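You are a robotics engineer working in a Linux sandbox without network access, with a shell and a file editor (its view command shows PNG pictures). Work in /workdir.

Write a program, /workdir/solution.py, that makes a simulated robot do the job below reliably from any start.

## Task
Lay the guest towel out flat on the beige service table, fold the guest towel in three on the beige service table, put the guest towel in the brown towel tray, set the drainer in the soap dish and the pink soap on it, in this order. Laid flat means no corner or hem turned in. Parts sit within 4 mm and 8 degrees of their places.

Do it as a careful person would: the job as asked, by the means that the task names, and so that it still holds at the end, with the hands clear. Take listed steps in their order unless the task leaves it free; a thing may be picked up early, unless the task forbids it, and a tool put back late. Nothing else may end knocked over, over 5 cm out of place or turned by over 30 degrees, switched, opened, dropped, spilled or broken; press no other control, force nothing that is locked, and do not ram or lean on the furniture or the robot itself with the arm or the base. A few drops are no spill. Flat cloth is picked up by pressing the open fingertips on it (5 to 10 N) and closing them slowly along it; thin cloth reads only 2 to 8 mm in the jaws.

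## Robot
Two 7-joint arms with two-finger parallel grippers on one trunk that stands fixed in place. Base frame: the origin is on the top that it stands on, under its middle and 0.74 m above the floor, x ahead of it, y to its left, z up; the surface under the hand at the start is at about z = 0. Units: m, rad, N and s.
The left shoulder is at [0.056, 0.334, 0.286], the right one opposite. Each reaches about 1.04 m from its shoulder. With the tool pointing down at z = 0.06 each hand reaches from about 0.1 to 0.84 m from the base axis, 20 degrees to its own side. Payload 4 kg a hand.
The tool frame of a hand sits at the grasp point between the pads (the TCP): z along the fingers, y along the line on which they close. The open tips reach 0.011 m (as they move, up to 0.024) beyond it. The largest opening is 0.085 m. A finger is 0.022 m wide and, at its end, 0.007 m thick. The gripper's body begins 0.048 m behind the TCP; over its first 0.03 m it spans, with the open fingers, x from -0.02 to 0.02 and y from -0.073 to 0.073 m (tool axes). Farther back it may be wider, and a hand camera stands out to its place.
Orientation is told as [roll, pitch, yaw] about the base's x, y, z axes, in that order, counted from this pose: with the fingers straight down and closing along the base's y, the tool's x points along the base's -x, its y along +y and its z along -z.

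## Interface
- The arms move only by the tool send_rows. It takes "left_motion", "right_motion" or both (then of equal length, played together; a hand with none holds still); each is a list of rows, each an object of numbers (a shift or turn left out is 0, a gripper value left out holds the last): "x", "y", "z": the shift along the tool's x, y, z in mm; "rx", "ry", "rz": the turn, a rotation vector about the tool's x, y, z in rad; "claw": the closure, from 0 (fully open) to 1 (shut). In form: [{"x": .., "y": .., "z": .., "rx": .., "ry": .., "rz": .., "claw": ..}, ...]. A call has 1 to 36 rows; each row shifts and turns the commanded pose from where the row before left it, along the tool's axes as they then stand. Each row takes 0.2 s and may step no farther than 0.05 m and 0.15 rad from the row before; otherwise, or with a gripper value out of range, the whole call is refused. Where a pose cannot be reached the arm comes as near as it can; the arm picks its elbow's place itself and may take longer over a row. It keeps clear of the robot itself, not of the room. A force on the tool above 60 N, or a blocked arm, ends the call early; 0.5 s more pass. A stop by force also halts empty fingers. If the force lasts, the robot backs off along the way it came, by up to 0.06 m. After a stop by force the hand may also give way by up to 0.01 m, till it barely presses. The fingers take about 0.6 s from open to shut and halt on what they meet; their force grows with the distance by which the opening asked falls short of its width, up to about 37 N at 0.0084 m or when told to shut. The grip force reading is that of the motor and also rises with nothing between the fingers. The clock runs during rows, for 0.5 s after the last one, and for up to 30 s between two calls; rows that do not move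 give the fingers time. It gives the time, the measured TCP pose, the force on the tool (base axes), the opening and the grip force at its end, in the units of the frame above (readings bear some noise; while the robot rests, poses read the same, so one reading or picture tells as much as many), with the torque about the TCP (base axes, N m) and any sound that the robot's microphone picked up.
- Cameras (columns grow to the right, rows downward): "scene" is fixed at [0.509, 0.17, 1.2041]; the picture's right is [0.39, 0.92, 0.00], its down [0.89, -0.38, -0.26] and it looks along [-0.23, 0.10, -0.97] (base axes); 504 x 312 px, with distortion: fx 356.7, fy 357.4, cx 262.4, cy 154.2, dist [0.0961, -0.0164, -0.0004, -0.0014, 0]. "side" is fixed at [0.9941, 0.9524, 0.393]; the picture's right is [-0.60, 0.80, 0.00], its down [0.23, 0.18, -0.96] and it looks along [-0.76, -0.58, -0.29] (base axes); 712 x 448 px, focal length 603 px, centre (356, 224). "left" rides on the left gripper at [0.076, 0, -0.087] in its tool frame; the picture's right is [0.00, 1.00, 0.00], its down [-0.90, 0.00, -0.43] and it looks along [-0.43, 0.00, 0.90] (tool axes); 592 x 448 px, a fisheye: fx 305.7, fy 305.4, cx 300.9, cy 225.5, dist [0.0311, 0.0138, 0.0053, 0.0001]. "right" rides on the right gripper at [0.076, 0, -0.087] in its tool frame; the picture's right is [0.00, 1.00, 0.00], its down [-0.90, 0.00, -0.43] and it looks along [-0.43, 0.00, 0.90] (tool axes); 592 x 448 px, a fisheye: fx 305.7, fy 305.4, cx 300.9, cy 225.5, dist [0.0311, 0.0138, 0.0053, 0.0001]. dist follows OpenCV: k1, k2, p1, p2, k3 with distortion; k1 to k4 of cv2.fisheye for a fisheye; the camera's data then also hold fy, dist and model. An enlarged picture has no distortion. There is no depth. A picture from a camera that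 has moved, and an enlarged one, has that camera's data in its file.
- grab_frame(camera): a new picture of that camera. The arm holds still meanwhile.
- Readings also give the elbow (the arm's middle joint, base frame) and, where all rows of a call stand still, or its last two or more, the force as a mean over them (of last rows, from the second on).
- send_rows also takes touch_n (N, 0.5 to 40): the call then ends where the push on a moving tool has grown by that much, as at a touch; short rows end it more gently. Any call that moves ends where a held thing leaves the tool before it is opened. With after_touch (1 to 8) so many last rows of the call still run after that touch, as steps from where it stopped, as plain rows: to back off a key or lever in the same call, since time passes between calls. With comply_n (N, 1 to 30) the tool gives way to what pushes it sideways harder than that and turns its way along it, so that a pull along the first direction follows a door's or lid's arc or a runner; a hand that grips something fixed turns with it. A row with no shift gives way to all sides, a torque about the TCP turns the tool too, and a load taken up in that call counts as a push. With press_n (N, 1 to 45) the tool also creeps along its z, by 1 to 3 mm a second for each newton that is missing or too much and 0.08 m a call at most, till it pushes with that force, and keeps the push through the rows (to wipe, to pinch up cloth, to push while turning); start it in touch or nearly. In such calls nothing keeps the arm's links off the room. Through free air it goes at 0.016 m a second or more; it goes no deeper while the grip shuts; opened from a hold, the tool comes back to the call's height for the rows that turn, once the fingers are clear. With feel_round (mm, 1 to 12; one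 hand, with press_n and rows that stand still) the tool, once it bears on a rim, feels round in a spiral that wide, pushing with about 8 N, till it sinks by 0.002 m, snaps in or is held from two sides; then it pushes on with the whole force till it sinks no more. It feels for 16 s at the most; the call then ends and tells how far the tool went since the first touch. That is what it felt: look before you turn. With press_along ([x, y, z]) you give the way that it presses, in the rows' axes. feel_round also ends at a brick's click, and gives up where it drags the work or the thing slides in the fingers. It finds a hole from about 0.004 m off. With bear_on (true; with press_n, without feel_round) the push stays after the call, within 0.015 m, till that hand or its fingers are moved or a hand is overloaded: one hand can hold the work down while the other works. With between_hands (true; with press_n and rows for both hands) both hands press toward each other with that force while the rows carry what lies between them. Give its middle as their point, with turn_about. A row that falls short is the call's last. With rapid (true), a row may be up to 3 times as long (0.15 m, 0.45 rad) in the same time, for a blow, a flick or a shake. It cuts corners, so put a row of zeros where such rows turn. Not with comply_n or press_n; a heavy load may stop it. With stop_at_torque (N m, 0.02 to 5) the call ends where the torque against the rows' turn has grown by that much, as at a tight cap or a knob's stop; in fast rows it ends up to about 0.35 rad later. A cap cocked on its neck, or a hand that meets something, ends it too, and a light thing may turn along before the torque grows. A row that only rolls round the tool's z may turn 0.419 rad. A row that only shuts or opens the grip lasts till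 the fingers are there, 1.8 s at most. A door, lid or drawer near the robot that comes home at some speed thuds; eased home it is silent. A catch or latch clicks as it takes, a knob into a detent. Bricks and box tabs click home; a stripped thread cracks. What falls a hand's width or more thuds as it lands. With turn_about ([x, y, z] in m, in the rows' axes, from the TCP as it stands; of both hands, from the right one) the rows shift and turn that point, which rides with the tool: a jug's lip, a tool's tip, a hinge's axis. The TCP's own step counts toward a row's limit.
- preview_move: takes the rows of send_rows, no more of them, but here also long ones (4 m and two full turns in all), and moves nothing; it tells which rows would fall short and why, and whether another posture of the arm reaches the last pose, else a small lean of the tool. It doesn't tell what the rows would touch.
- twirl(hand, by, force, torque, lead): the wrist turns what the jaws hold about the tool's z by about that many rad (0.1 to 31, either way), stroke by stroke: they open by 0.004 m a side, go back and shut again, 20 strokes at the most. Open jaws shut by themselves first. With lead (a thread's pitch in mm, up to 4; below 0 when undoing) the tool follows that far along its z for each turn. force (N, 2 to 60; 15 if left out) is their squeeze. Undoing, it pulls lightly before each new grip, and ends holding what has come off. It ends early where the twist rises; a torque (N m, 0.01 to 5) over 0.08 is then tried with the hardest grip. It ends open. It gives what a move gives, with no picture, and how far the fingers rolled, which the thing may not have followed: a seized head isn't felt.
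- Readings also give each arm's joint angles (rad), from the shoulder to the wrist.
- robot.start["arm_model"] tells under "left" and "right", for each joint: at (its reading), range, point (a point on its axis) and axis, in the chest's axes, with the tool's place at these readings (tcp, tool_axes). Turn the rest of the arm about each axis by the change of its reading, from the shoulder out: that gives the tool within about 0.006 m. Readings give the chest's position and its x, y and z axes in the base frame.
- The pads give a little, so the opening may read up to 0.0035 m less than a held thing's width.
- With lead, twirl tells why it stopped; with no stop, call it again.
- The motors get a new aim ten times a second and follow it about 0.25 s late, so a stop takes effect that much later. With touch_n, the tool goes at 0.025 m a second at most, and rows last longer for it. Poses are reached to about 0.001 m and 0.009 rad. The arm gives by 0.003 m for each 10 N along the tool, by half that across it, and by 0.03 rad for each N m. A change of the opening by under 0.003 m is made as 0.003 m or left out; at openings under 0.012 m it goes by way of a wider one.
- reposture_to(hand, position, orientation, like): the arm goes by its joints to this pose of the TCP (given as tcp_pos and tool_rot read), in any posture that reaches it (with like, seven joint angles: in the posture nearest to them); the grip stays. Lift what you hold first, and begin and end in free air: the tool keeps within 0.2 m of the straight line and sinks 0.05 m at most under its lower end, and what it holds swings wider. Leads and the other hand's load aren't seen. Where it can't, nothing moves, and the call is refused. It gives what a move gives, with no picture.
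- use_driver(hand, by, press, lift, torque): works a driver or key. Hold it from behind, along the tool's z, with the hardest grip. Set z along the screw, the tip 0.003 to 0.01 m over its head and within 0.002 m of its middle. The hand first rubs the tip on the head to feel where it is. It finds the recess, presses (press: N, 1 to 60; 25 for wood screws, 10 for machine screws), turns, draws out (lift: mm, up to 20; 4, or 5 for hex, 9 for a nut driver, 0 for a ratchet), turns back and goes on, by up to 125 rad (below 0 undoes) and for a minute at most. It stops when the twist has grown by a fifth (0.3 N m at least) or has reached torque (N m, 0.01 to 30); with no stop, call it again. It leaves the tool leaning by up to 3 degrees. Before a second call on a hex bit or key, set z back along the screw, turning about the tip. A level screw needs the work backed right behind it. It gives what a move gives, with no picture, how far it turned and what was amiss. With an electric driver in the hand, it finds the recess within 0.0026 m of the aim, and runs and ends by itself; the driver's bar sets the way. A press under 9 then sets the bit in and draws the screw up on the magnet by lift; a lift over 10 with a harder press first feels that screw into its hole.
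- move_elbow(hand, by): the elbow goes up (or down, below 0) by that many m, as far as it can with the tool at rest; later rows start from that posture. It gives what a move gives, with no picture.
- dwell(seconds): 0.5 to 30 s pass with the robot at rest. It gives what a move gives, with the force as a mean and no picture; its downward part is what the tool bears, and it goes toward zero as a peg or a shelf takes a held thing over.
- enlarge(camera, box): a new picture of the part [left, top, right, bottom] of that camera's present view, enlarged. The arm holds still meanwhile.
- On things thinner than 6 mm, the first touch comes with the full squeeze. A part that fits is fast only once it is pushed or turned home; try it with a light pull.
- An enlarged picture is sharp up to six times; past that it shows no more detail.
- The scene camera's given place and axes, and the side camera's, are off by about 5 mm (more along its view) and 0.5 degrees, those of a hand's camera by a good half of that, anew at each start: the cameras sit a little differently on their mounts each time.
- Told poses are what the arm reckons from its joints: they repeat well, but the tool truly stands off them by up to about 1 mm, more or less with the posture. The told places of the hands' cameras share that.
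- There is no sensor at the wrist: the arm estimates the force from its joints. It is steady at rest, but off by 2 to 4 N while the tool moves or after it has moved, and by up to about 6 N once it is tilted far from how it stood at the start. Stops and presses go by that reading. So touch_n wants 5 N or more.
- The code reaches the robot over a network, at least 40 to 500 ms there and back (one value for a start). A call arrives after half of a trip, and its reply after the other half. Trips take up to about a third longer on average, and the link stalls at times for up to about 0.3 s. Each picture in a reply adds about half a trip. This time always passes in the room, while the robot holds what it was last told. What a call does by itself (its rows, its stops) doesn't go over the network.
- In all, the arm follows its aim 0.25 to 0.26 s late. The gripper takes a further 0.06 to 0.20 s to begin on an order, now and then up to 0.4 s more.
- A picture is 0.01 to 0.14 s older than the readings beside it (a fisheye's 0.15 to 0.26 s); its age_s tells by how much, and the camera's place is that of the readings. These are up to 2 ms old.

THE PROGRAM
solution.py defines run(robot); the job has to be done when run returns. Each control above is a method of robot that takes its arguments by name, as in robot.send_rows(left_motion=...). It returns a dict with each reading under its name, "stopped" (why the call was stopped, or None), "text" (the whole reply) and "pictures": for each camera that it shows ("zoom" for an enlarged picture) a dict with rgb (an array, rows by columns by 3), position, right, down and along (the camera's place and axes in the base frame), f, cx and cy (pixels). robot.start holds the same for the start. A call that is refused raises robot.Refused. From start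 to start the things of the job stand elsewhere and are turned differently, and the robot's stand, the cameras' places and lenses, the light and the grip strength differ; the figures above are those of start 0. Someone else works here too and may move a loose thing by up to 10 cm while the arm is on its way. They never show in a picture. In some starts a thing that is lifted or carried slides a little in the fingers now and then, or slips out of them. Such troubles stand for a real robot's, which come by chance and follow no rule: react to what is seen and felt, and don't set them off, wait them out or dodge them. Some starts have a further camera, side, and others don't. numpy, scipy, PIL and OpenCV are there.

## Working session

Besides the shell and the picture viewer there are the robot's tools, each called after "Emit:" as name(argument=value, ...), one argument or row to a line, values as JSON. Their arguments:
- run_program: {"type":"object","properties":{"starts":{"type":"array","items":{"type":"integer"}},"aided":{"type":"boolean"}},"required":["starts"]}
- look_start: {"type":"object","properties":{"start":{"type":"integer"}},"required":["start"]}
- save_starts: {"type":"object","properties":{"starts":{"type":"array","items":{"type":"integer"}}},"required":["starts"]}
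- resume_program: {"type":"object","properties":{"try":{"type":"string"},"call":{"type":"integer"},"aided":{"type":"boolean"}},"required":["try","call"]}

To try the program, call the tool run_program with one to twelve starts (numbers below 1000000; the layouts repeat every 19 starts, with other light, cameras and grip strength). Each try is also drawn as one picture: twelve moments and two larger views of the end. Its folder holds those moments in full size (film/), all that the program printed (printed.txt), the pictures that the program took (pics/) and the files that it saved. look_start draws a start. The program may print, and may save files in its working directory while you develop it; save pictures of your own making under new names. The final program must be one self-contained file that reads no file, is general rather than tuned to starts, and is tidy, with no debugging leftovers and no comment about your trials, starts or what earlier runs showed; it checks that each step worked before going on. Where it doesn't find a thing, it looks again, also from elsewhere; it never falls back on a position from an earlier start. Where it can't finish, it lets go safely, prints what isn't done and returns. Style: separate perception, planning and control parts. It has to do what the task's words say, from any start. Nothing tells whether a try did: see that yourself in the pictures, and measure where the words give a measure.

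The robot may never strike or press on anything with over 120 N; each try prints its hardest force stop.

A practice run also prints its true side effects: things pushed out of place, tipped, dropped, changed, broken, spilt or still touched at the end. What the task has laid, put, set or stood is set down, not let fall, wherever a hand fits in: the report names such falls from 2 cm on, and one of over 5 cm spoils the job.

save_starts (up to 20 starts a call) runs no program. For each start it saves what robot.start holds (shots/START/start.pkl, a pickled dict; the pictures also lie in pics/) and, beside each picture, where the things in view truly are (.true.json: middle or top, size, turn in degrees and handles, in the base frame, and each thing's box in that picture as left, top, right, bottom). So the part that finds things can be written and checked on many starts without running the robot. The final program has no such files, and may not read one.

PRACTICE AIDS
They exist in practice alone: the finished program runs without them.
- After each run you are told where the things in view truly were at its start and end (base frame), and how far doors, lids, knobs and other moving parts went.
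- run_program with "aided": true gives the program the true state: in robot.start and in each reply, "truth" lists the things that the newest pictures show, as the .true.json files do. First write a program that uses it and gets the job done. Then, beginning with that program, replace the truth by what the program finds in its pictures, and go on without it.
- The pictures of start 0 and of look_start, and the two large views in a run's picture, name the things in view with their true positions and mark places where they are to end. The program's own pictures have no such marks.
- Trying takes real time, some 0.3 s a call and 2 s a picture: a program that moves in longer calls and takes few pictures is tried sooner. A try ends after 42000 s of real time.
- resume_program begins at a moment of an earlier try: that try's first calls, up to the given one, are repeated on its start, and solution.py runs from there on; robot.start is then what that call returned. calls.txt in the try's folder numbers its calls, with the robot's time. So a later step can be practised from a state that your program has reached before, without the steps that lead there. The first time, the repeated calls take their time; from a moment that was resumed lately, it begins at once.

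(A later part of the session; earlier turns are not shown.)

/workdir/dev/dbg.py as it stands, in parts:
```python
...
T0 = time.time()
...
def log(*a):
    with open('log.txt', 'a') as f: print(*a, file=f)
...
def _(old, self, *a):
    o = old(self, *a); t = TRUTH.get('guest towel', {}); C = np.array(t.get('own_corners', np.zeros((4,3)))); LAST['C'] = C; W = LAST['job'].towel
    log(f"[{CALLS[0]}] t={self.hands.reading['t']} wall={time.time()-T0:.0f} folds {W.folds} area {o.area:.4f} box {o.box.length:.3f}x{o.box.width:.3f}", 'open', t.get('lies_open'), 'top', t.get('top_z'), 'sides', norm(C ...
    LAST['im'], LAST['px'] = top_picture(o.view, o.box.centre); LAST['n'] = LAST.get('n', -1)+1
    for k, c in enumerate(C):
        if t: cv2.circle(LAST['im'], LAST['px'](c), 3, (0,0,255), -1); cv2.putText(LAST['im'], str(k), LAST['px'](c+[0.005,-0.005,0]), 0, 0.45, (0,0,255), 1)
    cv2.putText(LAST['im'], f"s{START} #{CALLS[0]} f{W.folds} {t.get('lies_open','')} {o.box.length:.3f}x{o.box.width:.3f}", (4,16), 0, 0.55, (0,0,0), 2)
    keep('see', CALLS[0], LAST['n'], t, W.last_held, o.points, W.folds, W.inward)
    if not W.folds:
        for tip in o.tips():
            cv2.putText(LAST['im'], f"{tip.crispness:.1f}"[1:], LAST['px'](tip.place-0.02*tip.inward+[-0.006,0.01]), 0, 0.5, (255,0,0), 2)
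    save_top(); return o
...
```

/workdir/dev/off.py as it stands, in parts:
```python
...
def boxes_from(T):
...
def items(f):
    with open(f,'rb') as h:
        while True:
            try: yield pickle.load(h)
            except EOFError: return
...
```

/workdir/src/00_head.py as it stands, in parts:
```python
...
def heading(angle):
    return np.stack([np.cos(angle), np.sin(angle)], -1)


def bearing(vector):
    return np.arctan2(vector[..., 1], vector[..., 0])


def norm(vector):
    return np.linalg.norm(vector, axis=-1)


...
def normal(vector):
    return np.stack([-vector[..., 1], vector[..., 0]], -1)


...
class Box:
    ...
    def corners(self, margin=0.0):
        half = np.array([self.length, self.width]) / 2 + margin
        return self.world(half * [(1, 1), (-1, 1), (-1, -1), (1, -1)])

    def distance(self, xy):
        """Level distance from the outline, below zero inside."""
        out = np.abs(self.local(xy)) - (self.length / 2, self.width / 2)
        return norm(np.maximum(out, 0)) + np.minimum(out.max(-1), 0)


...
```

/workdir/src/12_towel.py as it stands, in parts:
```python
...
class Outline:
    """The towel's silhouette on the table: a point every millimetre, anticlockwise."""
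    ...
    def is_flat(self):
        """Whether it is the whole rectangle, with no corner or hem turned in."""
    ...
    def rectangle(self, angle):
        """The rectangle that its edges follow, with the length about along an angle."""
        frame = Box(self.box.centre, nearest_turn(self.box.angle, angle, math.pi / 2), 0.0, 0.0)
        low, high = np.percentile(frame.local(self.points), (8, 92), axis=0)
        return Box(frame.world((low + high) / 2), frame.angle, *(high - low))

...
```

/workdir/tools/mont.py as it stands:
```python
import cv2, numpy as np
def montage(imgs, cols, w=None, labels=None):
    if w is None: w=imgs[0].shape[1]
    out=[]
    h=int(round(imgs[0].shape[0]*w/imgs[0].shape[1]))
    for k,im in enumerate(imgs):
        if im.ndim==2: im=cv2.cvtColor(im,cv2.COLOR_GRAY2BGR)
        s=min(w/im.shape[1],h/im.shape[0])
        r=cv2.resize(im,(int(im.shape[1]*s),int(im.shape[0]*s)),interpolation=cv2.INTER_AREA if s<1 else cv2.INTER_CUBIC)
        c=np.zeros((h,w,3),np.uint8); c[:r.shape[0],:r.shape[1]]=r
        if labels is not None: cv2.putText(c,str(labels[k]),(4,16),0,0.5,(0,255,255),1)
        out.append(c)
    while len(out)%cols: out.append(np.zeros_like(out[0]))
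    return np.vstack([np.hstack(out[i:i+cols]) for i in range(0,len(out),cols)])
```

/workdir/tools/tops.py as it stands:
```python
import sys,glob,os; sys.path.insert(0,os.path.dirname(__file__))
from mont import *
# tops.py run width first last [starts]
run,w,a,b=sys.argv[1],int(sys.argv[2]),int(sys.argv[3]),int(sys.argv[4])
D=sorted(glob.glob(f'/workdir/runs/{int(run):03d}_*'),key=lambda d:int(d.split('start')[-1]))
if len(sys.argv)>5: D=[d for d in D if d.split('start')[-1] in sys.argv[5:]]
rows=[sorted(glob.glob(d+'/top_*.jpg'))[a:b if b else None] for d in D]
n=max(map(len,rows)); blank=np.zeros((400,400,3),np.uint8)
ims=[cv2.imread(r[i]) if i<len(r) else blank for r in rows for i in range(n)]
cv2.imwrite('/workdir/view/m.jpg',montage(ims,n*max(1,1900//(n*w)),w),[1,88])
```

View /workdir/view/m.jpg

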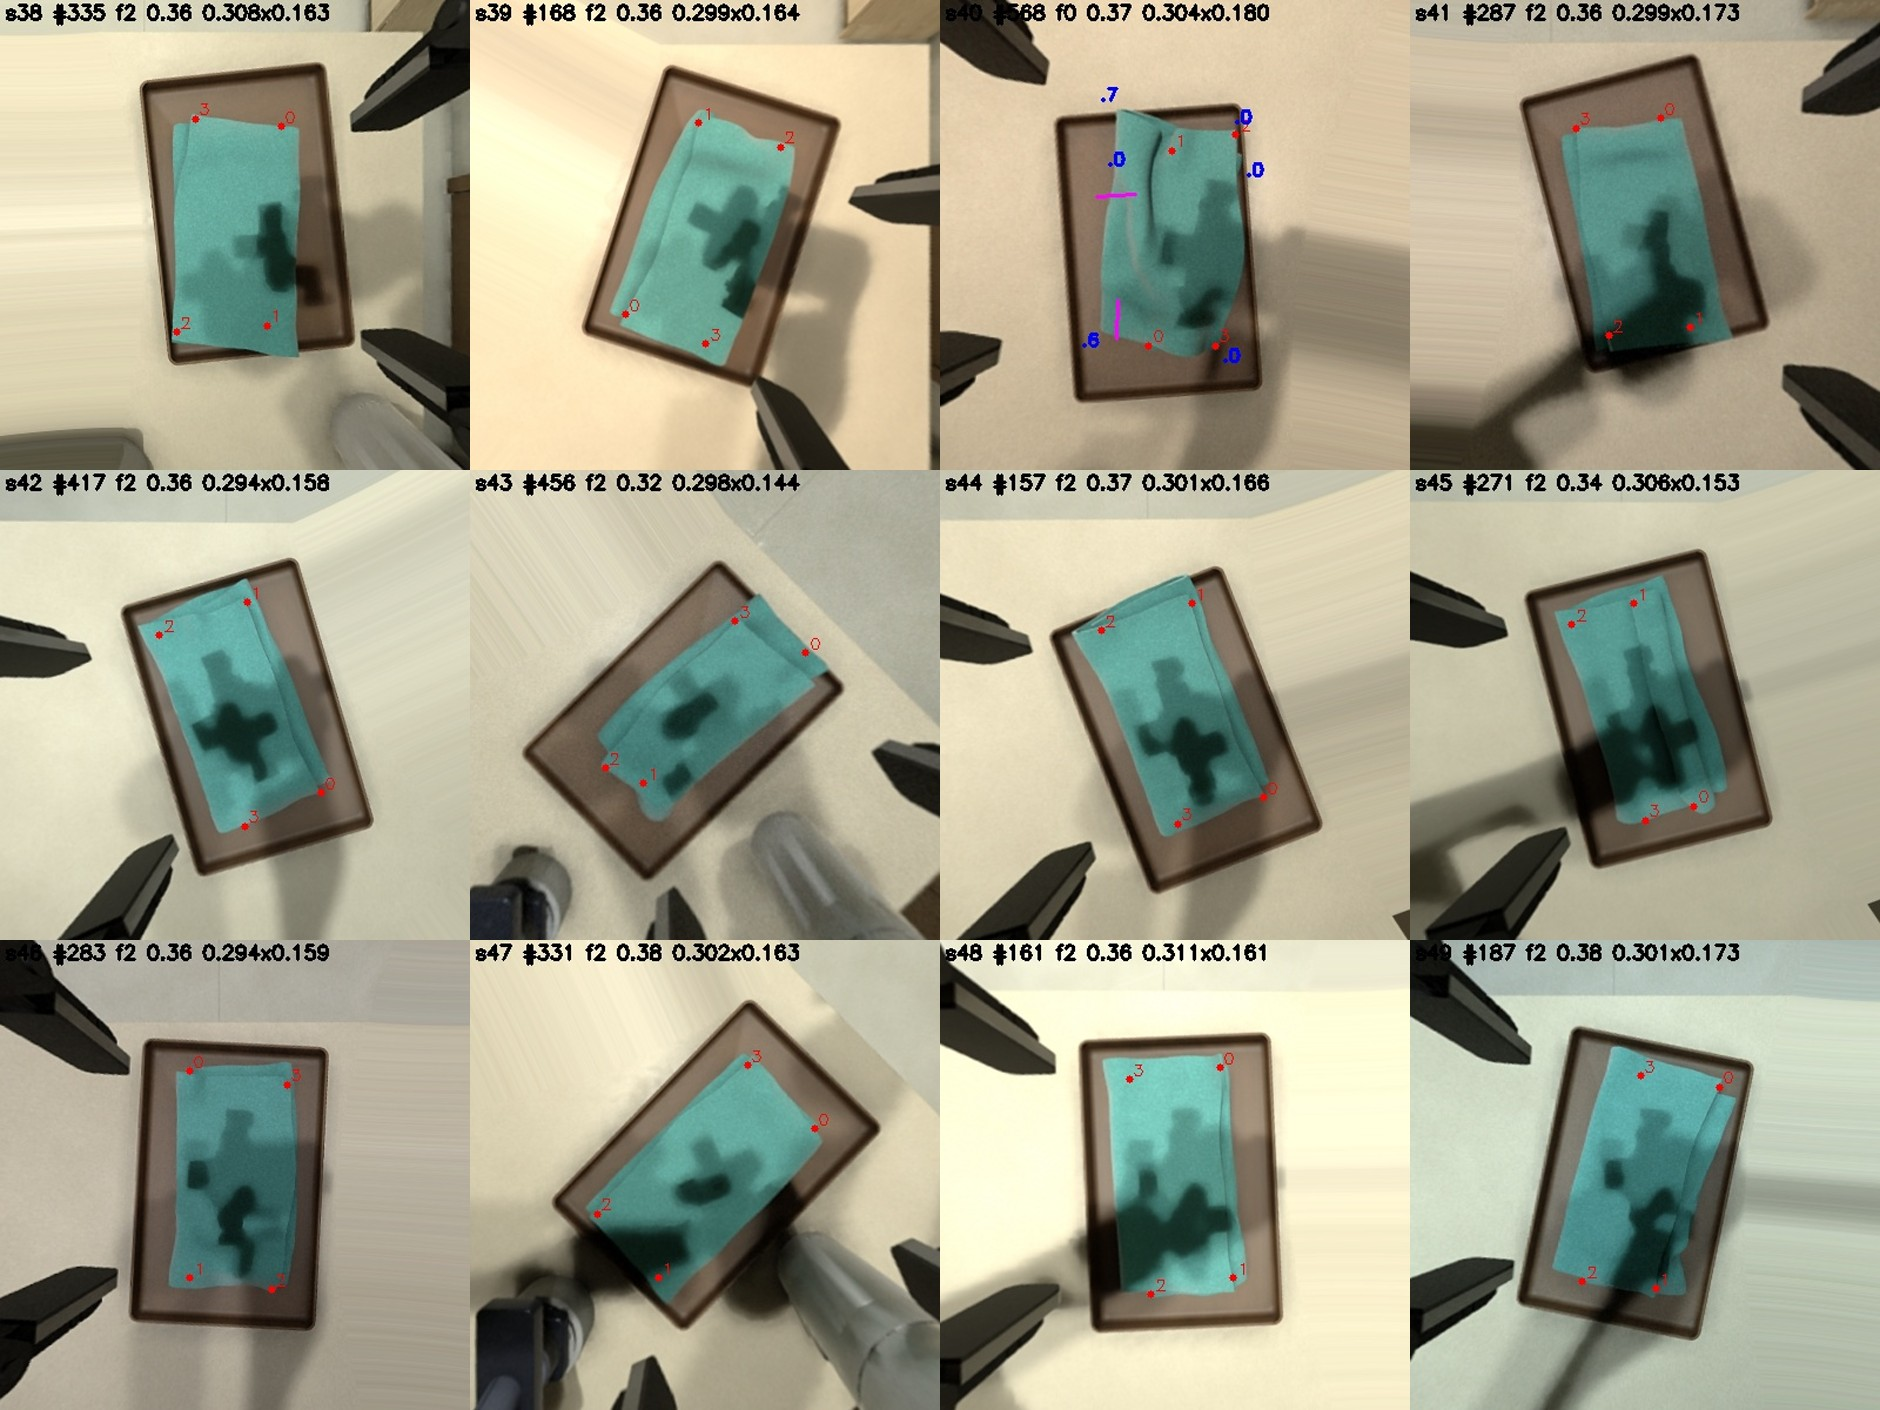

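```bash
cd /workdir && grep -h "wall" runs/018_*/log.txt | grep STATE | awk '{print $(NF-2), $NF}' | tr '\n' ';'; echo; sed -n '/folds 2/,$p' runs/018_start40/log.txt | grep -v "find \|lower" | cut -c1-260 | head -48
```

```text
541 20;5592 51;9502 73;5194 30;5334 31;4875 35;8687 69;8752 74;8825 78;8869 79;8942 84;9012 89;9083 94;9130 95;9200 100;9272 104;9352 109;9399 111;9476 115;9558 120;9631 124;9674 126;9759 130;9839 135;9929 139;9983 141;10071 145;10149 150;10226 155;10242 155;7863 63;9944 48;12839 61;12942 62;12363 64;4411 34;7921 49;8229 53;8944 52;9045 54;4400 32;9078 50;4774 28;5997 40;
[91] t=244.0 wall=1882 folds 2 area 0.0450 box 0.299x0.159 open 0.38 top 0.025 sides [0.27  0.125 0.27  0.126] cz [0.025 0.024 0.012 0.012]  
     NEAT True folds 2 L 0.156 W 0.294 dev 0.012 flap None leeway 1.0 tray 0.401
  > _stow [91]
LOCATE [93] towel tray [ 0.471 -0.415] err mm [2.105 0.144] deg 0.3 top 0.0
     take corner dist [0.058] {'r': (array([ 0.349, -0.176,  0.005,  2.939,  0.   ,  0.   ]), array([ 0.391, -0.418,  0.029,  1.612,  0.   ,  0.   ]))}
     pinch [98] touch z 0.0036 dt 2.1 [(0.008, 0.008, 39.7)]
     lifted [(0.0076, 38.1)]
     release [101] {'right': (0.0076, 37.5)}
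[105] t=274.6 wall=2138 folds 2 area 0.0448 box 0.305x0.169 open 0.35 top 0.037 sides [0.267 0.119 0.267 0.127] cz [0.017 0.033 0.019 0.009]  
     NEAT True folds 2 L 0.161 W 0.299 dev 0.015 flap None leeway 1.0 tray 0.009
  > _stow [105]
LOCATE [107] towel tray [ 0.473 -0.411] err mm [3.929 4.381] deg 0.3 top 0.0
     take corner dist [0.062] {'r': (array([ 0.381, -0.428,  0.005,  1.542,  0.   ,  0.   ]), array([ 0.393, -0.414,  0.029,  1.612,  0.   ,  0.   ]))}
     pinch [112] touch z 0.0074 dt 2.2 [(0.0149, 0.0112, 41.5)]
     !! [113] miss 0.007 None {'right': (array([ 0.384, -0.425,  0.055,  1.542,  0.   ,  0.   ,  0.   ]), 0.0092, [2.0, -2.1, -0.7])} t: 289.0 | left_tcp_pos: [0.4069, 0.438, 0.3232] | left_tool_rot: [0.0, 0.299, -2.84] | left_wrist_force: [2.3, 0.2, 1.6] | le
     lifted [(0.0092, 43.6)]
     release [115] {'right': (0.0092, 42.2)}
[119] t=301.3 wall=2587 folds 2 area 0.0441 box 0.300x0.168 open 0.35 top 0.042 sides [0.262 0.1   0.26  0.123] cz [0.013 0.031 0.019 0.012]  
     NEAT True folds 2 L 0.160 W 0.294 dev 0.013 flap None leeway 1.0 tray 0.004
  > _stow [119]
LOCATE [121] towel tray [ 0.46  -0.417] err mm [-3.802 -2.403] deg 0.3 top 0.0
     take corner dist [0.056] {'r': (array([ 0.364, -0.422,  0.005,  1.703,  0.   ,  0.   ]), array([ 0.38 , -0.421,  0.029,  1.612,  0.   ,  0.   ]))}
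     pinch [126] touch z 0.0079 dt 3.0 [(0.0137, 0.0099, 41.2)]
     !! [127] miss 0.006 None {'right': (array([ 0.368, -0.419,  0.055,  1.703,  0.   ,  0.   ,  0.   ]), 0.0084, [-0.7, -1.5, -0.5])} t: 316.2 | left_tcp_pos: [0.4065, 0.4371, 0.3232] | left_tool_rot: [-0.002, 0.299, -2.84] | left_wrist_force: [2.5, 1.1, 0.4]
     lifted [(0.0084, 35.5)]
     release [129] {'right': (0.0084, 35.4)}
[135] t=331.5 wall=3037 folds 2 area 0.0428 box 0.303x0.159 open 0.35 top 0.048 sides [0.262 0.102 0.256 0.122] cz [0.007 0.031 0.019 0.015]  
     NEAT True folds 2 L 0.155 W 0.292 dev 0.013 flap None leeway 1.0 tray 0.006
  > _stow [135]
LOCATE [137] towel tray [ 0.451 -0.42 ] err mm [-3.223 -2.741] deg 0.7 top 0.0
     take corner dist [0.057] {'r': (array([ 0.353, -0.423,  0.005,  1.744,  0.   ,  0.   ]), array([ 0.371, -0.424,  0.029,  1.618,  0.   ,  0.   ]))}
     pinch [142] touch z 0.0073 dt 3.0 [(0.0132, 0.0108, 40.4)]
     !! [143] miss 0.005 None {'right': (array([ 0.355, -0.42 ,  0.055,  1.744,  0.   ,  0.   ,  0.   ]), 0.0097, [-0.5, -1.9, -1.5])} t: 347.0 | left_tcp_pos: [0.4065, 0.4372, 0.323] | left_tool_rot: [0.0, 0.298, -2.848] | left_wrist_force: [2.6, 1.0, 0.7] | 
     lifted [(0.0097, 34.1)]
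     release [145] {'right': (0.0092, 32.7)}
[151] t=363.4 wall=3498 folds 2 area 0.0432 box 0.311x0.155 open 0.35 top 0.045 sides [0.267 0.114 0.252 0.117] cz [0.007 0.04  0.024 0.013]  
     NEAT True folds 2 L 0.153 W 0.294 dev 0.014 flap None leeway 1.0 tray 0.003
  > _stow [151]
LOCATE [153] towel tray [ 0.439 -0.422] err mm [-3.605 -2.443] deg 0.8 top 0.0
     take corner dist [0.053] {'r': (array([ 0.343, -0.427,  0.005,  1.729,  0.   ,  0.   ]), array([ 0.359, -0.426,  0.029,  1.62 ,  0.   ,  0.   ]))}
     pinch [158] touch z 0.0079 dt 2.3 [(0.0126, 0.0088, 42.6)]
     lifted [(0.0088, 43.0)]
     release [161] {'right': (0.008, 42.8)}
[165] t=391.6 wall=3829 folds 2 area 0.0472 box 0.310x0.183 open 0.36 top 0.043 sides [0.261 0.123 0.26  0.114] cz [0.007 0.013 0.024 0.007]  
     NEAT True folds 2 L 0.167 W 0.299 dev 0.015 flap None leeway 1.0 tray 0.007
  > _stow [165]
LOCATE [167] towel tray [ 0.43  -0.424] err mm [-3.532 -2.148] deg -0.1 top 0.0
     take corner dist [0.05] {'r': (array([ 0.337, -0.431,  0.005,  1.584,  0.   ,  0.   ]), array([ 0.351, -0.428,  0.029,  1.621,  0.   ,  0.   ]))}
```

```bash
cd /workdir && python3 tools/tops.py 18 235 0 0 40 && python3 -c "
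import cv2; print(cv2.imread('/workdir/view/m.jpg').shape)"; cat > tools/seq.py <<'EOF'
import sys,glob,os; sys.path.insert(0,os.path.dirname(__file__))
from mont import *
# seq.py run width start[:a:b] ...
ims=[]
for a in sys.argv[3:]:
    s,*r=a.split(':'); F=sorted(glob.glob(f'/workdir/runs/{int(sys.argv[1]):03d}_start{s}/top_*.jpg'))
    ims+=[cv2.imread(f) for f in (F[int(r[0]):int(r[1]) or None] if r else F)]
w=int(sys.argv[2]); cv2.imwrite('/workdir/view/m.jpg',montage(ims,1900//w,w),[1,88])
EOF
python3 tools/seq.py 18 270 40:0:28
```

```text
(235, 10575, 3)
```

View /workdir/view/m.jpg

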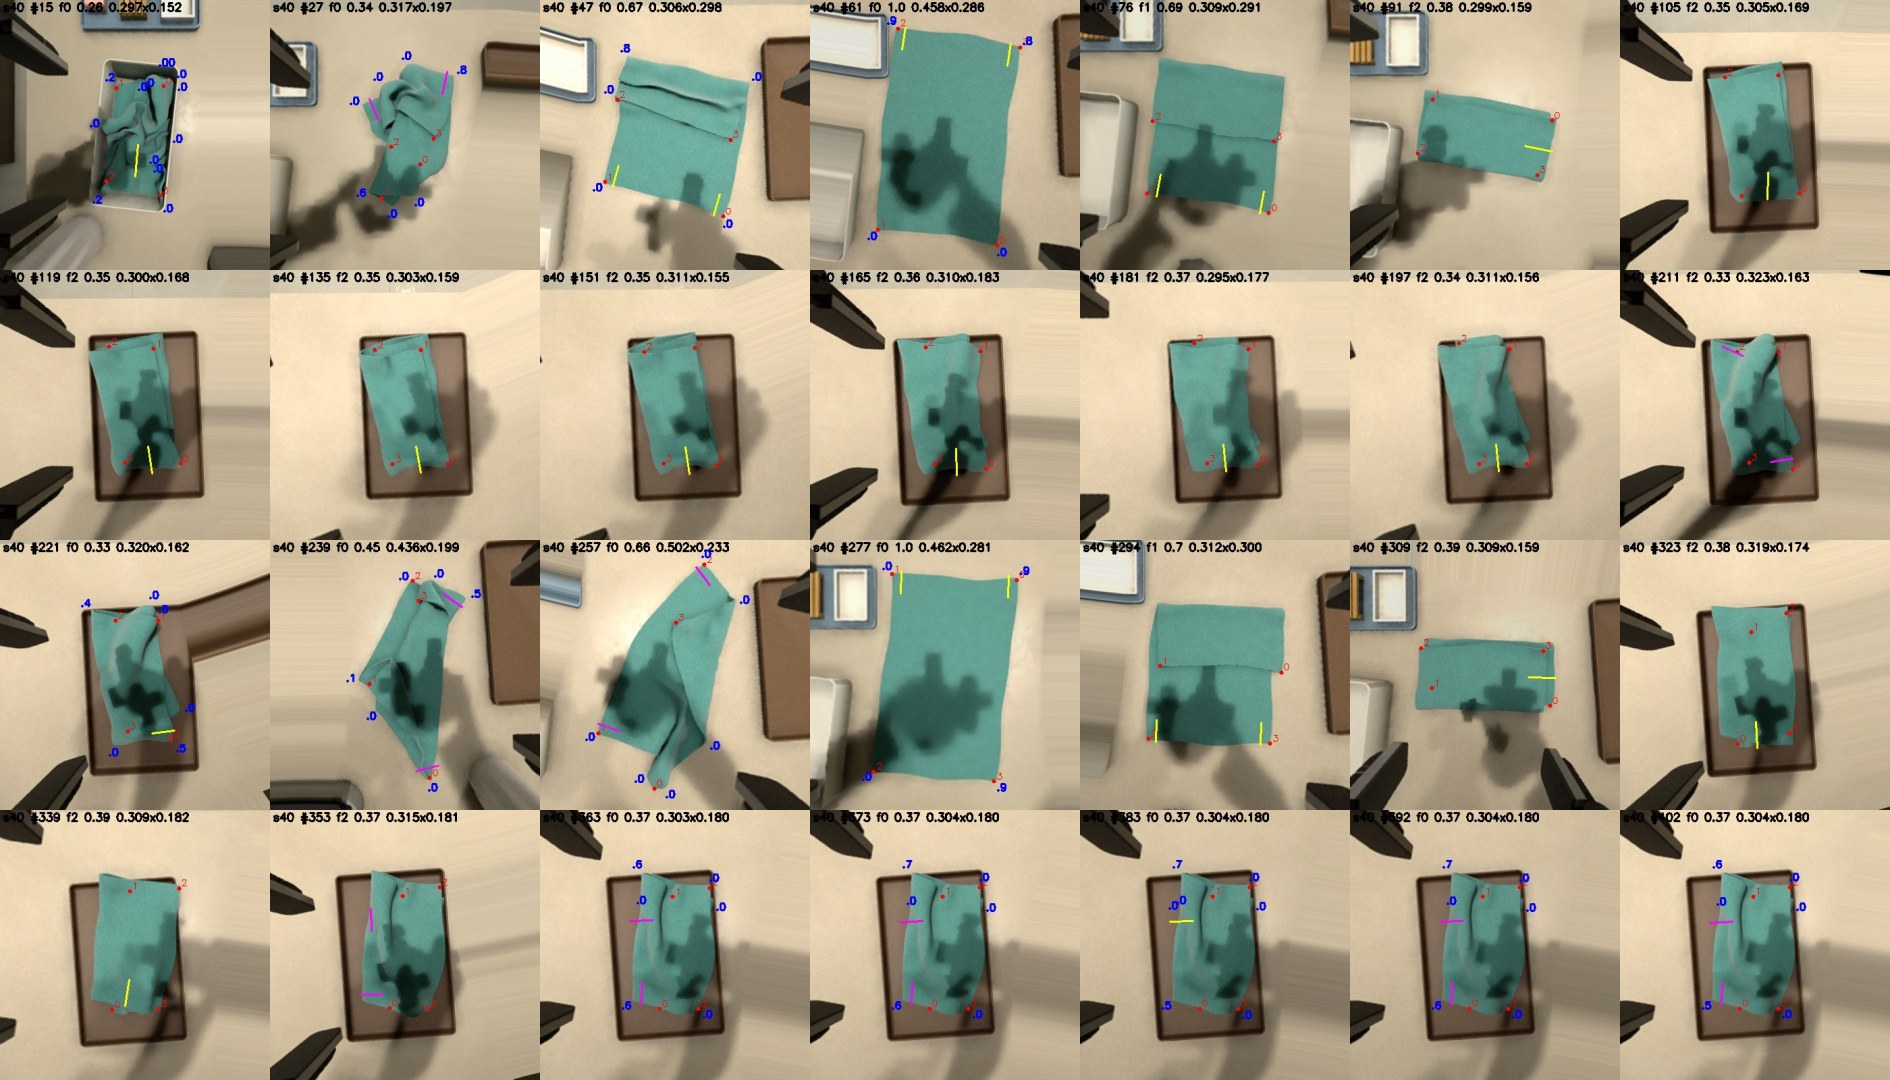

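```bash
cd /workdir && cat > dev/t19.py <<'EOF'
exec(open('/workdir/dev/off.py').read())
import re
run=int(sys.argv[1])
for d in sorted(glob.glob(f'/workdir/runs/{run:03d}_*')):
    L=open(d+'/log.txt').read(); its=list(items(d+'/data.pkl')); sees=[i for i in its if i[0]=='see']; fs=[i for i in its if i[0]=='find']
    stows=[int(x) for x in re.findall(r'> _stow \[(\d+)\]',L)]
    for c in stows:
        a=[s for s in sees if s[1]==c][0]; b=[s for s in sees if s[1]>c][0]
        T=boxes_from([f for f in fs if f[1]>b[1]][0][5].values())['towel tray']; T0=boxes_from([f for f in fs if f[1]>c][0][5].values())['towel tray']
        if not len(b[4]): continue
        way=heading(T.angle); way=way*np.sign(way@(b[4][0]-T.centre)); C=np.array(b[3]['own_corners'])[:,:2]-T.centre; P=b[5]-T.centre
        o=Outline(b[5],np.ones(len(b[5]),bool),None); r=o.rectangle(bearing(way))
        print(d[-2:],c,'from tray' if T0.distance(a[5].mean(0))<0 else 'from table','hand %.3f'%(way@(b[4][0]-T.centre)),'ends %.3f %.3f'%((P@way).min(),(P@way).max()),'true corners',np.sort(C@way),'side %.3f'%((r.centre-T.centre)@normal(way)),'turn %.0f'%math.degrees(r.angle-bearing(way)),'tray moved',(T.centre-T0.centre)@np.array([way,normal(way)]).T, 'top',b[3]['top_z'])
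EOF
python3 dev/t19.py 18
```

```text
38 307 from table hand 0.083 ends -0.174 0.139 true corners [-0.126 -0.126  0.119  0.131] side 0.005 turn -5 tray moved [0. 0.] top 0.038
38 321 from tray hand 0.064 ends -0.189 0.132 true corners [-0.146 -0.142  0.105  0.126] side 0.020 turn -7 tray moved [ 0.014 -0.001] top 0.044
39 154 from table hand 0.080 ends -0.172 0.132 true corners [-0.151 -0.147  0.115  0.117] side 0.002 turn -2 tray moved [0. 0.] top 0.052
40 91 from table hand 0.077 ends -0.187 0.121 true corners [-0.157 -0.157  0.107  0.108] side -0.011 turn 7 tray moved [0. 0.] top 0.037
40 105 from tray hand 0.071 ends -0.180 0.133 true corners [-0.155 -0.146  0.104  0.111] side -0.022 turn 7 tray moved [ 0.005 -0.   ] top 0.042
40 119 from tray hand 0.073 ends -0.177 0.135 true corners [-0.145 -0.143  0.109  0.113] side -0.023 turn 9 tray moved [0.01  0.002] top 0.048
40 135 from tray hand 0.072 ends -0.185 0.128 true corners [-0.149 -0.145  0.104  0.113] side -0.020 turn 11 tray moved [0.011 0.003] top 0.045
40 151 from tray hand 0.074 ends -0.187 0.122 true corners [-0.16  -0.145  0.1    0.116] side -0.016 turn 3 tray moved [0.009 0.002] top 0.043
40 165 from tray hand 0.071 ends -0.178 0.117 true corners [-0.168 -0.148  0.1    0.108] side -0.021 turn 3 tray moved [0.012 0.   ] top 0.041
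40 181 from tray hand 0.066 ends -0.184 0.120 true corners [-0.17  -0.151  0.101  0.107] side -0.022 turn 12 tray moved [0.01 0.  ] top 0.057
40 197 from tray hand 0.072 ends -0.188 0.122 true corners [-0.153 -0.147  0.094  0.117] side -0.025 turn 8 tray moved [0.012 0.011] top 0.058
40 309 from table hand 0.080 ends -0.190 0.129 true corners [-0.164 -0.128  0.104  0.119] side -0.001 turn -0 tray moved [0. 0.] top 0.051
40 323 from tray hand 0.074 ends -0.195 0.123 true corners [-0.151 -0.151  0.108  0.113] side 0.016 turn -8 tray moved [0.008 0.   ] top 0.047Traceback (most recent call last):
  File "/workdir/dev/t19.py", line 9, in <module>
    T=boxes_from([f for f in fs if f[1]>b[1]][0][5].values())['towel tray']; T0=boxes_from([f for f in fs if f[1]>c][0][5].values())['towel tray']
                 ~~~~~~~~~~~~~~~~~~~~~~~~~~~~^^^
IndexError: list index out of range
```

```bash
cd /workdir && sed -i "s/T=boxes_from(\[f for f in fs if f\[1\]>b\[1\]\]\[0\]/T=boxes_from(([f for f in fs if f[1]>b[1]]+fs[-1:])[0]/" dev/t19.py && python3 dev/t19.py 18 | grep -v "^40" | sed 's/true corners/tc/'
```

```text
38 307 from table hand 0.083 ends -0.174 0.139 tc [-0.126 -0.126  0.119  0.131] side 0.005 turn -5 tray moved [0. 0.] top 0.038
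38 321 from tray hand 0.064 ends -0.189 0.132 tc [-0.146 -0.142  0.105  0.126] side 0.020 turn -7 tray moved [ 0.014 -0.001] top 0.044
39 154 from table hand 0.080 ends -0.172 0.132 tc [-0.151 -0.147  0.115  0.117] side 0.002 turn -2 tray moved [0. 0.] top 0.052
41 259 from table hand 0.083 ends -0.174 0.129 tc [-0.146 -0.138  0.123  0.129] side -0.001 turn -3 tray moved [0. 0.] top 0.031
41 273 from tray hand 0.065 ends -0.189 0.120 tc [-0.162 -0.146  0.105  0.121] side 0.005 turn -5 tray moved [ 0.009 -0.002] top 0.036
42 389 from table hand 0.079 ends -0.174 0.133 tc [-0.144 -0.129  0.117  0.132] side -0.019 turn 10 tray moved [0. 0.] top 0.044
42 403 from tray hand 0.070 ends -0.168 0.133 tc [-0.139 -0.132  0.121  0.133] side -0.012 turn 4 tray moved [0.004 0.001] top 0.033
43 219 from table hand 0.079 ends -0.195 0.124 tc [-0.163 -0.146  0.104  0.118] side -0.009 turn -10 tray moved [0. 0.] top 0.047
43 233 from tray hand 0.073 ends -0.174 0.104 tc [-0.133 -0.126  0.021  0.085] side -0.035 turn -14 tray moved [0.007 0.004] top 0.058
43 414 from table hand 0.081 ends -0.179 0.132 tc [-0.15  -0.149  0.112  0.112] side -0.000 turn -10 tray moved [0. 0.] top 0.041
43 428 from tray hand 0.072 ends -0.192 0.111 tc [-0.169 -0.151  0.089  0.108] side 0.010 turn -6 tray moved [ 0.009 -0.001] top 0.045
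43 442 from tray hand 0.071 ends -0.181 0.116 tc [-0.173 -0.136  0.092  0.114] side 0.006 turn -3 tray moved [0.01 0.  ] top 0.043
44 129 from table hand 0.078 ends -0.180 0.132 tc [-0.148 -0.145  0.119  0.121] side -0.006 turn 7 tray moved [0. 0.] top 0.033
44 143 from tray hand 0.060 ends -0.189 0.117 tc [-0.159 -0.149  0.106  0.114] side -0.005 turn 3 tray moved [0.011 0.002] top 0.04
45 257 from table hand 0.075 ends -0.161 0.145 tc [-0.136 -0.129  0.134  0.136] side -0.005 turn 3 tray moved [0. 0.] top 0.036
46 255 from table hand 0.083 ends -0.173 0.128 tc [-0.15  -0.147  0.118  0.121] side -0.008 turn 6 tray moved [0. 0.] top 0.037
46 269 from tray hand 0.081 ends -0.157 0.137 tc [-0.139 -0.129  0.124  0.134] side 0.008 turn 1 tray moved [0. 0.] top 0.034
47 131 from table hand 0.078 ends -0.188 0.135 tc [-0.158 -0.123  0.097  0.129] side 0.016 turn -10 tray moved [0. 0.] top 0.042
47 317 from table hand 0.079 ends -0.169 0.136 tc [-0.152 -0.147  0.123  0.123] side 0.001 turn -1 tray moved [0. 0.] top 0.033
48 147 from table hand 0.081 ends -0.162 0.146 tc [-0.144 -0.133  0.124  0.141] side -0.010 turn 3 tray moved [0. 0.] top 0.035
49 159 from table hand 0.081 ends -0.175 0.132 tc [-0.148 -0.145  0.122  0.127] side 0.000 turn -2 tray moved [0. 0.] top 0.035
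49 173 from tray hand 0.081 ends -0.166 0.138 tc [-0.142 -0.135  0.126  0.137] side 0.007 turn -3 tray moved [0. 0.] top 0.037
```

```bash
cd /workdir && python3 tools/seq.py 18 190 38 41 42
```

```text
(no output)
```

View /workdir/view/m.jpg

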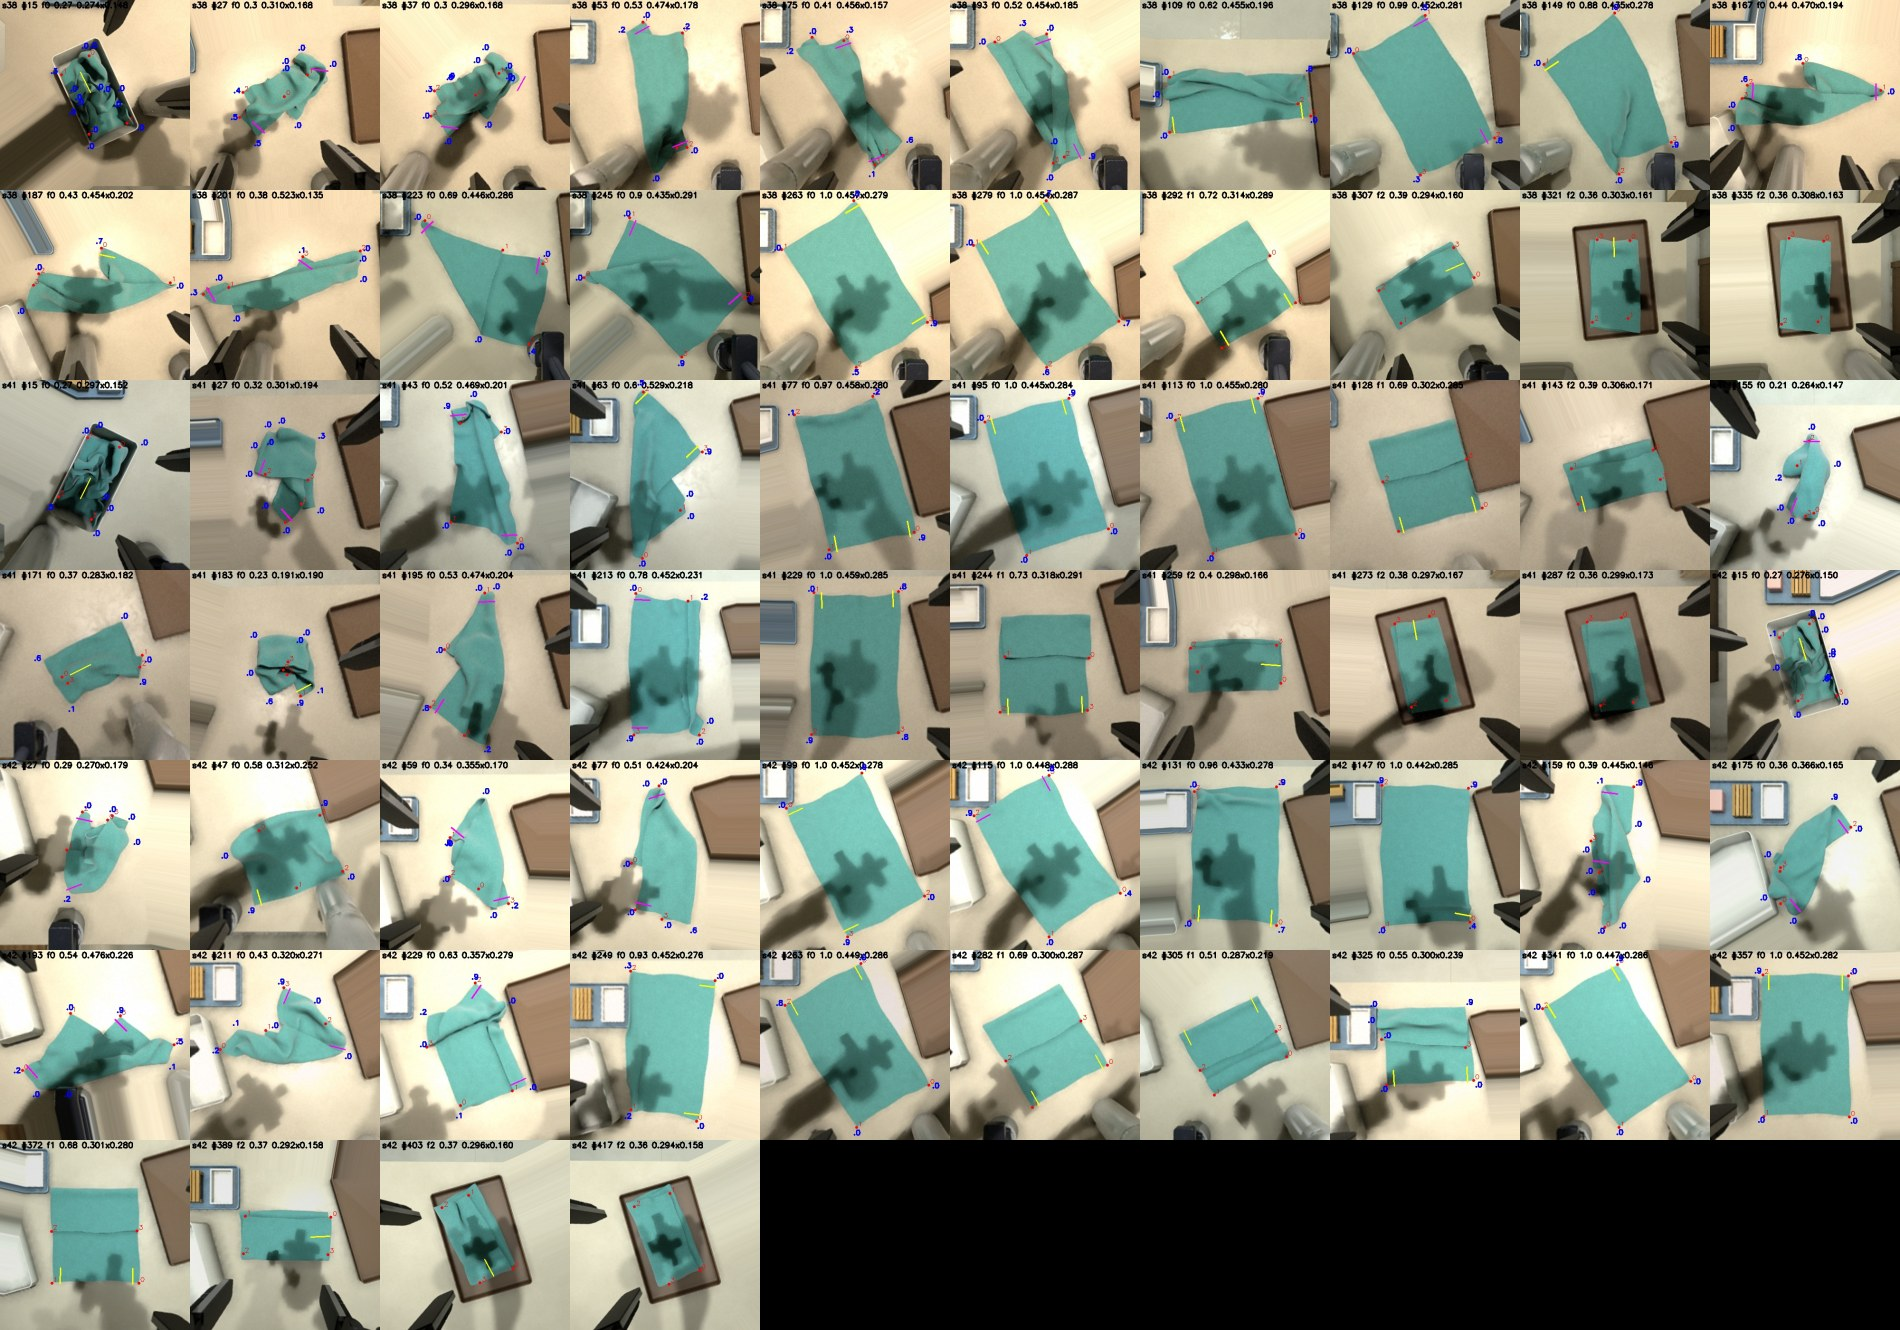

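```bash
cd /workdir && cat > dev/t20.py <<'EOF'
exec(open('/workdir/dev/off.py').read())
import re
for run in eval(sys.argv[1]):
  for d in sorted(glob.glob(f'/workdir/runs/{run:03d}_*')):
    L=open(d+'/log.txt').read(); its=list(items(d+'/data.pkl')); sees=[i for i in its if i[0]=='see']
    for s in sees:
        t=s[3]
        o=Outline(s[5],np.ones(len(s[5]),bool),None)
        if t['lies_open']<0.95 and not o.is_flat(): continue
        tips=o.tips(); corners=[min(tips,key=lambda tip:norm(tip.place-c)) for c in o.box.corners()]; P=np.array([c.place for c in corners]); C=np.array(t['own_corners'])
        m=re.search(r'^\[%d\] .*?(FLAT.*)?$'%s[1],L,re.M)
        print(run,d[-2:],s[1],t['lies_open'],'top',t['top_z'],'A %.2f'%(o.area/0.1215),'sides',norm(P-np.roll(P,-1,0))/([.45,.27]*2),'ang',np.array([math.degrees(c.angle) for c in corners]).round(),'bl',(np.array([c.bluntness for c in corners])*1e3).round(),'czmax',C[:,2].max(),(m.group(1) or '').replace("'",'').replace('tray',''),re.findall(r'> (\w+) \[%d\]'%s[1],L))
EOF
python3 dev/t20.py [18]
```

```text
18 38 129 0.99 top 0.019 A 0.96 sides [0.958 0.964 1.003 0.94 ] ang [ 67. 106.  98.  83.] bl [10.  1.  3.  6.] czmax 0.013  ['_spread']
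18 38 263 1.0 top 0.01 A 0.99 sides [0.967 0.982 0.993 1.014] ang [ 91. 105.  95.  83.] bl [1. 1. 1. 5.] czmax 0.007  ['_spread']
18 38 279 1.0 top 0.01 A 0.99 sides [0.986 1.003 1.001 0.991] ang [ 91. 103.  85.  80.] bl [2. 2. 5. 5.] czmax 0.006 FLAT {tub: 0.204, towel : 0.004, soap : 0.047} ['_fold']
18 39 124 1.0 top 0.01 A 0.97 sides [0.987 1.008 0.97  0.984] ang [94. 85. 90. 95.] bl [3. 5. 1. 3.] czmax 0.009 FLAT {tub: 0.082, towel : 0.034, soap : 0.044} ['_fold']
18 40 61 1.0 top 0.007 A 1.01 sides [0.987 1.025 1.001 0.984] ang [87. 99. 95. 93.] bl [2. 2. 2. 2.] czmax 0.005 FLAT {tub: 0.037, towel : 0.081, soap : 0.002} ['_fold']
18 40 277 1.0 top 0.014 A 1.01 sides [1.008 1.03  0.985 1.014] ang [96. 84. 88. 91.] bl [2. 4. 3. 2.] czmax 0.014 FLAT {tub: 0.063, towel : 0.06, soap : 0.033} ['_fold']
18 41 77 0.97 top 0.021 A 0.96 sides [0.975 1.021 0.997 0.937] ang [74. 89. 86. 78.] bl [7. 2. 4. 7.] czmax 0.013  ['_spread']
18 41 95 1.0 top 0.013 A 0.98 sides [0.976 1.002 0.953 1.009] ang [94. 87. 93. 95.] bl [3. 2. 2. 2.] czmax 0.006  ['_spread']
18 41 113 1.0 top 0.016 A 0.99 sides [0.976 1.002 0.986 1.008] ang [92. 86. 92. 94.] bl [4. 3. 2. 2.] czmax 0.006 FLAT {tub: 0.111, towel : -0.001, soap : 0.076} ['_fold']
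18 41 229 1.0 top 0.011 A 1.00 sides [0.991 0.981 0.994 1.012] ang [97. 82. 86. 94.] bl [1. 3. 2. 3.] czmax 0.005 FLAT {tub: 0.03, towel : 0.018, soap : 0.055} ['_fold']
18 42 99 1.0 top 0.008 A 0.97 sides [0.994 1.014 0.968 0.962] ang [90. 95. 92. 85.] bl [4. 3. 3. 3.] czmax 0.004  ['_spread']
18 42 115 1.0 top 0.017 A 0.97 sides [0.997 0.985 0.967 0.987] ang [97. 88. 79. 98.] bl [4. 3. 4. 4.] czmax 0.003 FLAT {tub: 0.042, towel : 0.009, soap : -0.005} ['_fold', '_fold', '_spread']
18 42 131 0.96 top 0.034 A 0.92 sides [0.965 0.935 0.915 1.003] ang [82. 93. 62. 88.] bl [ 5.  4. 12.  2.] czmax 0.003  ['_spread']
18 42 147 1.0 top 0.019 A 0.96 sides [0.986 0.97  0.925 0.993] ang [89. 91. 99. 96.] bl [5. 2. 1. 3.] czmax 0.003  ['_spread']
18 42 263 1.0 top 0.011 A 0.98 sides [0.989 0.978 0.974 1.006] ang [98. 88. 92. 91.] bl [4. 3. 3. 3.] czmax 0.01 FLAT {tub: 0.049, towel : 0.019, soap : 0.033} ['_fold']
18 42 341 1.0 top 0.007 A 0.98 sides [0.986 0.985 0.957 1.016] ang [93. 93. 91. 97.] bl [4. 2. 3. 2.] czmax 0.003  ['_spread']
18 42 357 1.0 top 0.012 A 0.99 sides [0.982 0.99  0.985 1.011] ang [92. 91. 90. 91.] bl [5. 2. 3. 3.] czmax 0.004 FLAT {tub: 0.045, towel : 0.003, soap : 0.01} ['_fold']
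18 43 65 1.0 top 0.01 A 0.97 sides [0.985 0.99  0.99  0.99 ] ang [85. 96. 92. 80.] bl [4. 3. 5. 5.] czmax 0.007 FLAT {tub: 0.011, towel : 0.058, soap : 0.016} ['_fold']
18 43 193 1.0 top 0.006 A 1.00 sides [0.987 1.016 0.98  1.003] ang [91. 96. 94. 89.] bl [4. 2. 3. 3.] czmax 0.006 FLAT {tub: 0.073, towel : 0.019, soap : 0.029} ['_fold']
18 43 369 0.95 top 0.037 A 0.94 sides [0.962 0.864 0.953 1.   ] ang [ 88.  98.  99. 131.] bl [3. 3. 4. 2.] czmax 0.008  ['_spread']
18 43 386 1.0 top 0.011 A 0.97 sides [0.974 0.992 0.984 0.969] ang [88. 88. 87. 97.] bl [5. 4. 1. 2.] czmax 0.011 FLAT {tub: 0.083, towel : 0.019, soap : 0.037} ['_fold']
18 44 97 1.0 top 0.013 A 0.98 sides [0.984 0.985 0.972 1.015] ang [83. 89. 96. 88.] bl [4. 4. 2. 2.] czmax 0.013 FLAT {tub: 0.026, towel : 0.036, soap : 0.026} ['_fold']
18 45 81 0.96 top 0.021 A 0.93 sides [0.894 0.998 0.956 1.013] ang [94. 95. 85. 95.] bl [2. 2. 3. 3.] czmax 0.004  ['_spread']
18 45 99 1.0 top 0.009 A 1.03 sides [1.002 1.014 1.012 1.02 ] ang [89. 97. 90. 86.] bl [2. 3. 5. 4.] czmax 0.005 FLAT {tub: 0.023, towel : 0.037, soap : 0.022} ['_fold']
18 45 207 1.0 top 0.008 A 1.03 sides [0.991 1.027 0.997 1.022] ang [90. 89. 96. 88.] bl [1. 3. 4. 2.] czmax 0.008 FLAT {tub: 0.017, towel : 0.02, soap : 0.03} ['_fold']
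18 46 207 1.0 top 0.007 A 0.97 sides [0.975 0.989 0.967 0.999] ang [93. 91. 91. 95.] bl [5. 2. 3. 3.] czmax 0.003 FLAT {tub: 0.011, towel : 0.017, soap : 0.031} ['_fold']
18 47 99 1.0 top 0.009 A 1.01 sides [1.006 0.991 0.999 1.028] ang [94. 88. 79. 92.] bl [3. 4. 3. 3.] czmax 0.008 FLAT {tub: 0.046, towel : 0.043, soap : 0.029} ['_fold']
18 47 267 0.97 top 0.02 A 0.97 sides [0.922 0.993 0.976 1.023] ang [94. 91. 98. 96.] bl [4. 3. 2. 2.] czmax 0.003  ['_spread']
18 47 287 1.0 top 0.008 A 1.03 sides [1.001 1.033 0.993 1.012] ang [ 98.  88.  89. 103.] bl [4. 3. 2. 2.] czmax 0.003 FLAT {tub: 0.017, towel : 0.027, soap : 0.035} ['_fold']
18 48 99 1.0 top 0.011 A 0.99 sides [0.973 0.985 0.999 1.025] ang [88. 87. 90. 86.] bl [2. 1. 2. 4.] czmax 0.008 FLAT {tub: -0.007, towel : 0.068, soap : 0.006} ['_spread']
18 48 115 1.0 top 0.008 A 1.00 sides [1.    1.021 0.98  1.009] ang [90. 93. 91. 88.] bl [4. 2. 3. 4.] czmax 0.005 FLAT {tub: 0.03, towel : 0.017, soap : 0.05} ['_fold']
18 49 109 1.0 top 0.014 A 0.97 sides [0.964 0.996 0.989 1.   ] ang [89. 93. 96. 85.] bl [2. 4. 4. 4.] czmax 0.014 FLAT {tub: 0.007, towel : 0.07, soap : 0.036} ['_fold']
```

```bash
cd /workdir && python3 tools/seq.py 18 190 43 45 46
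```

```text
(no output)
```

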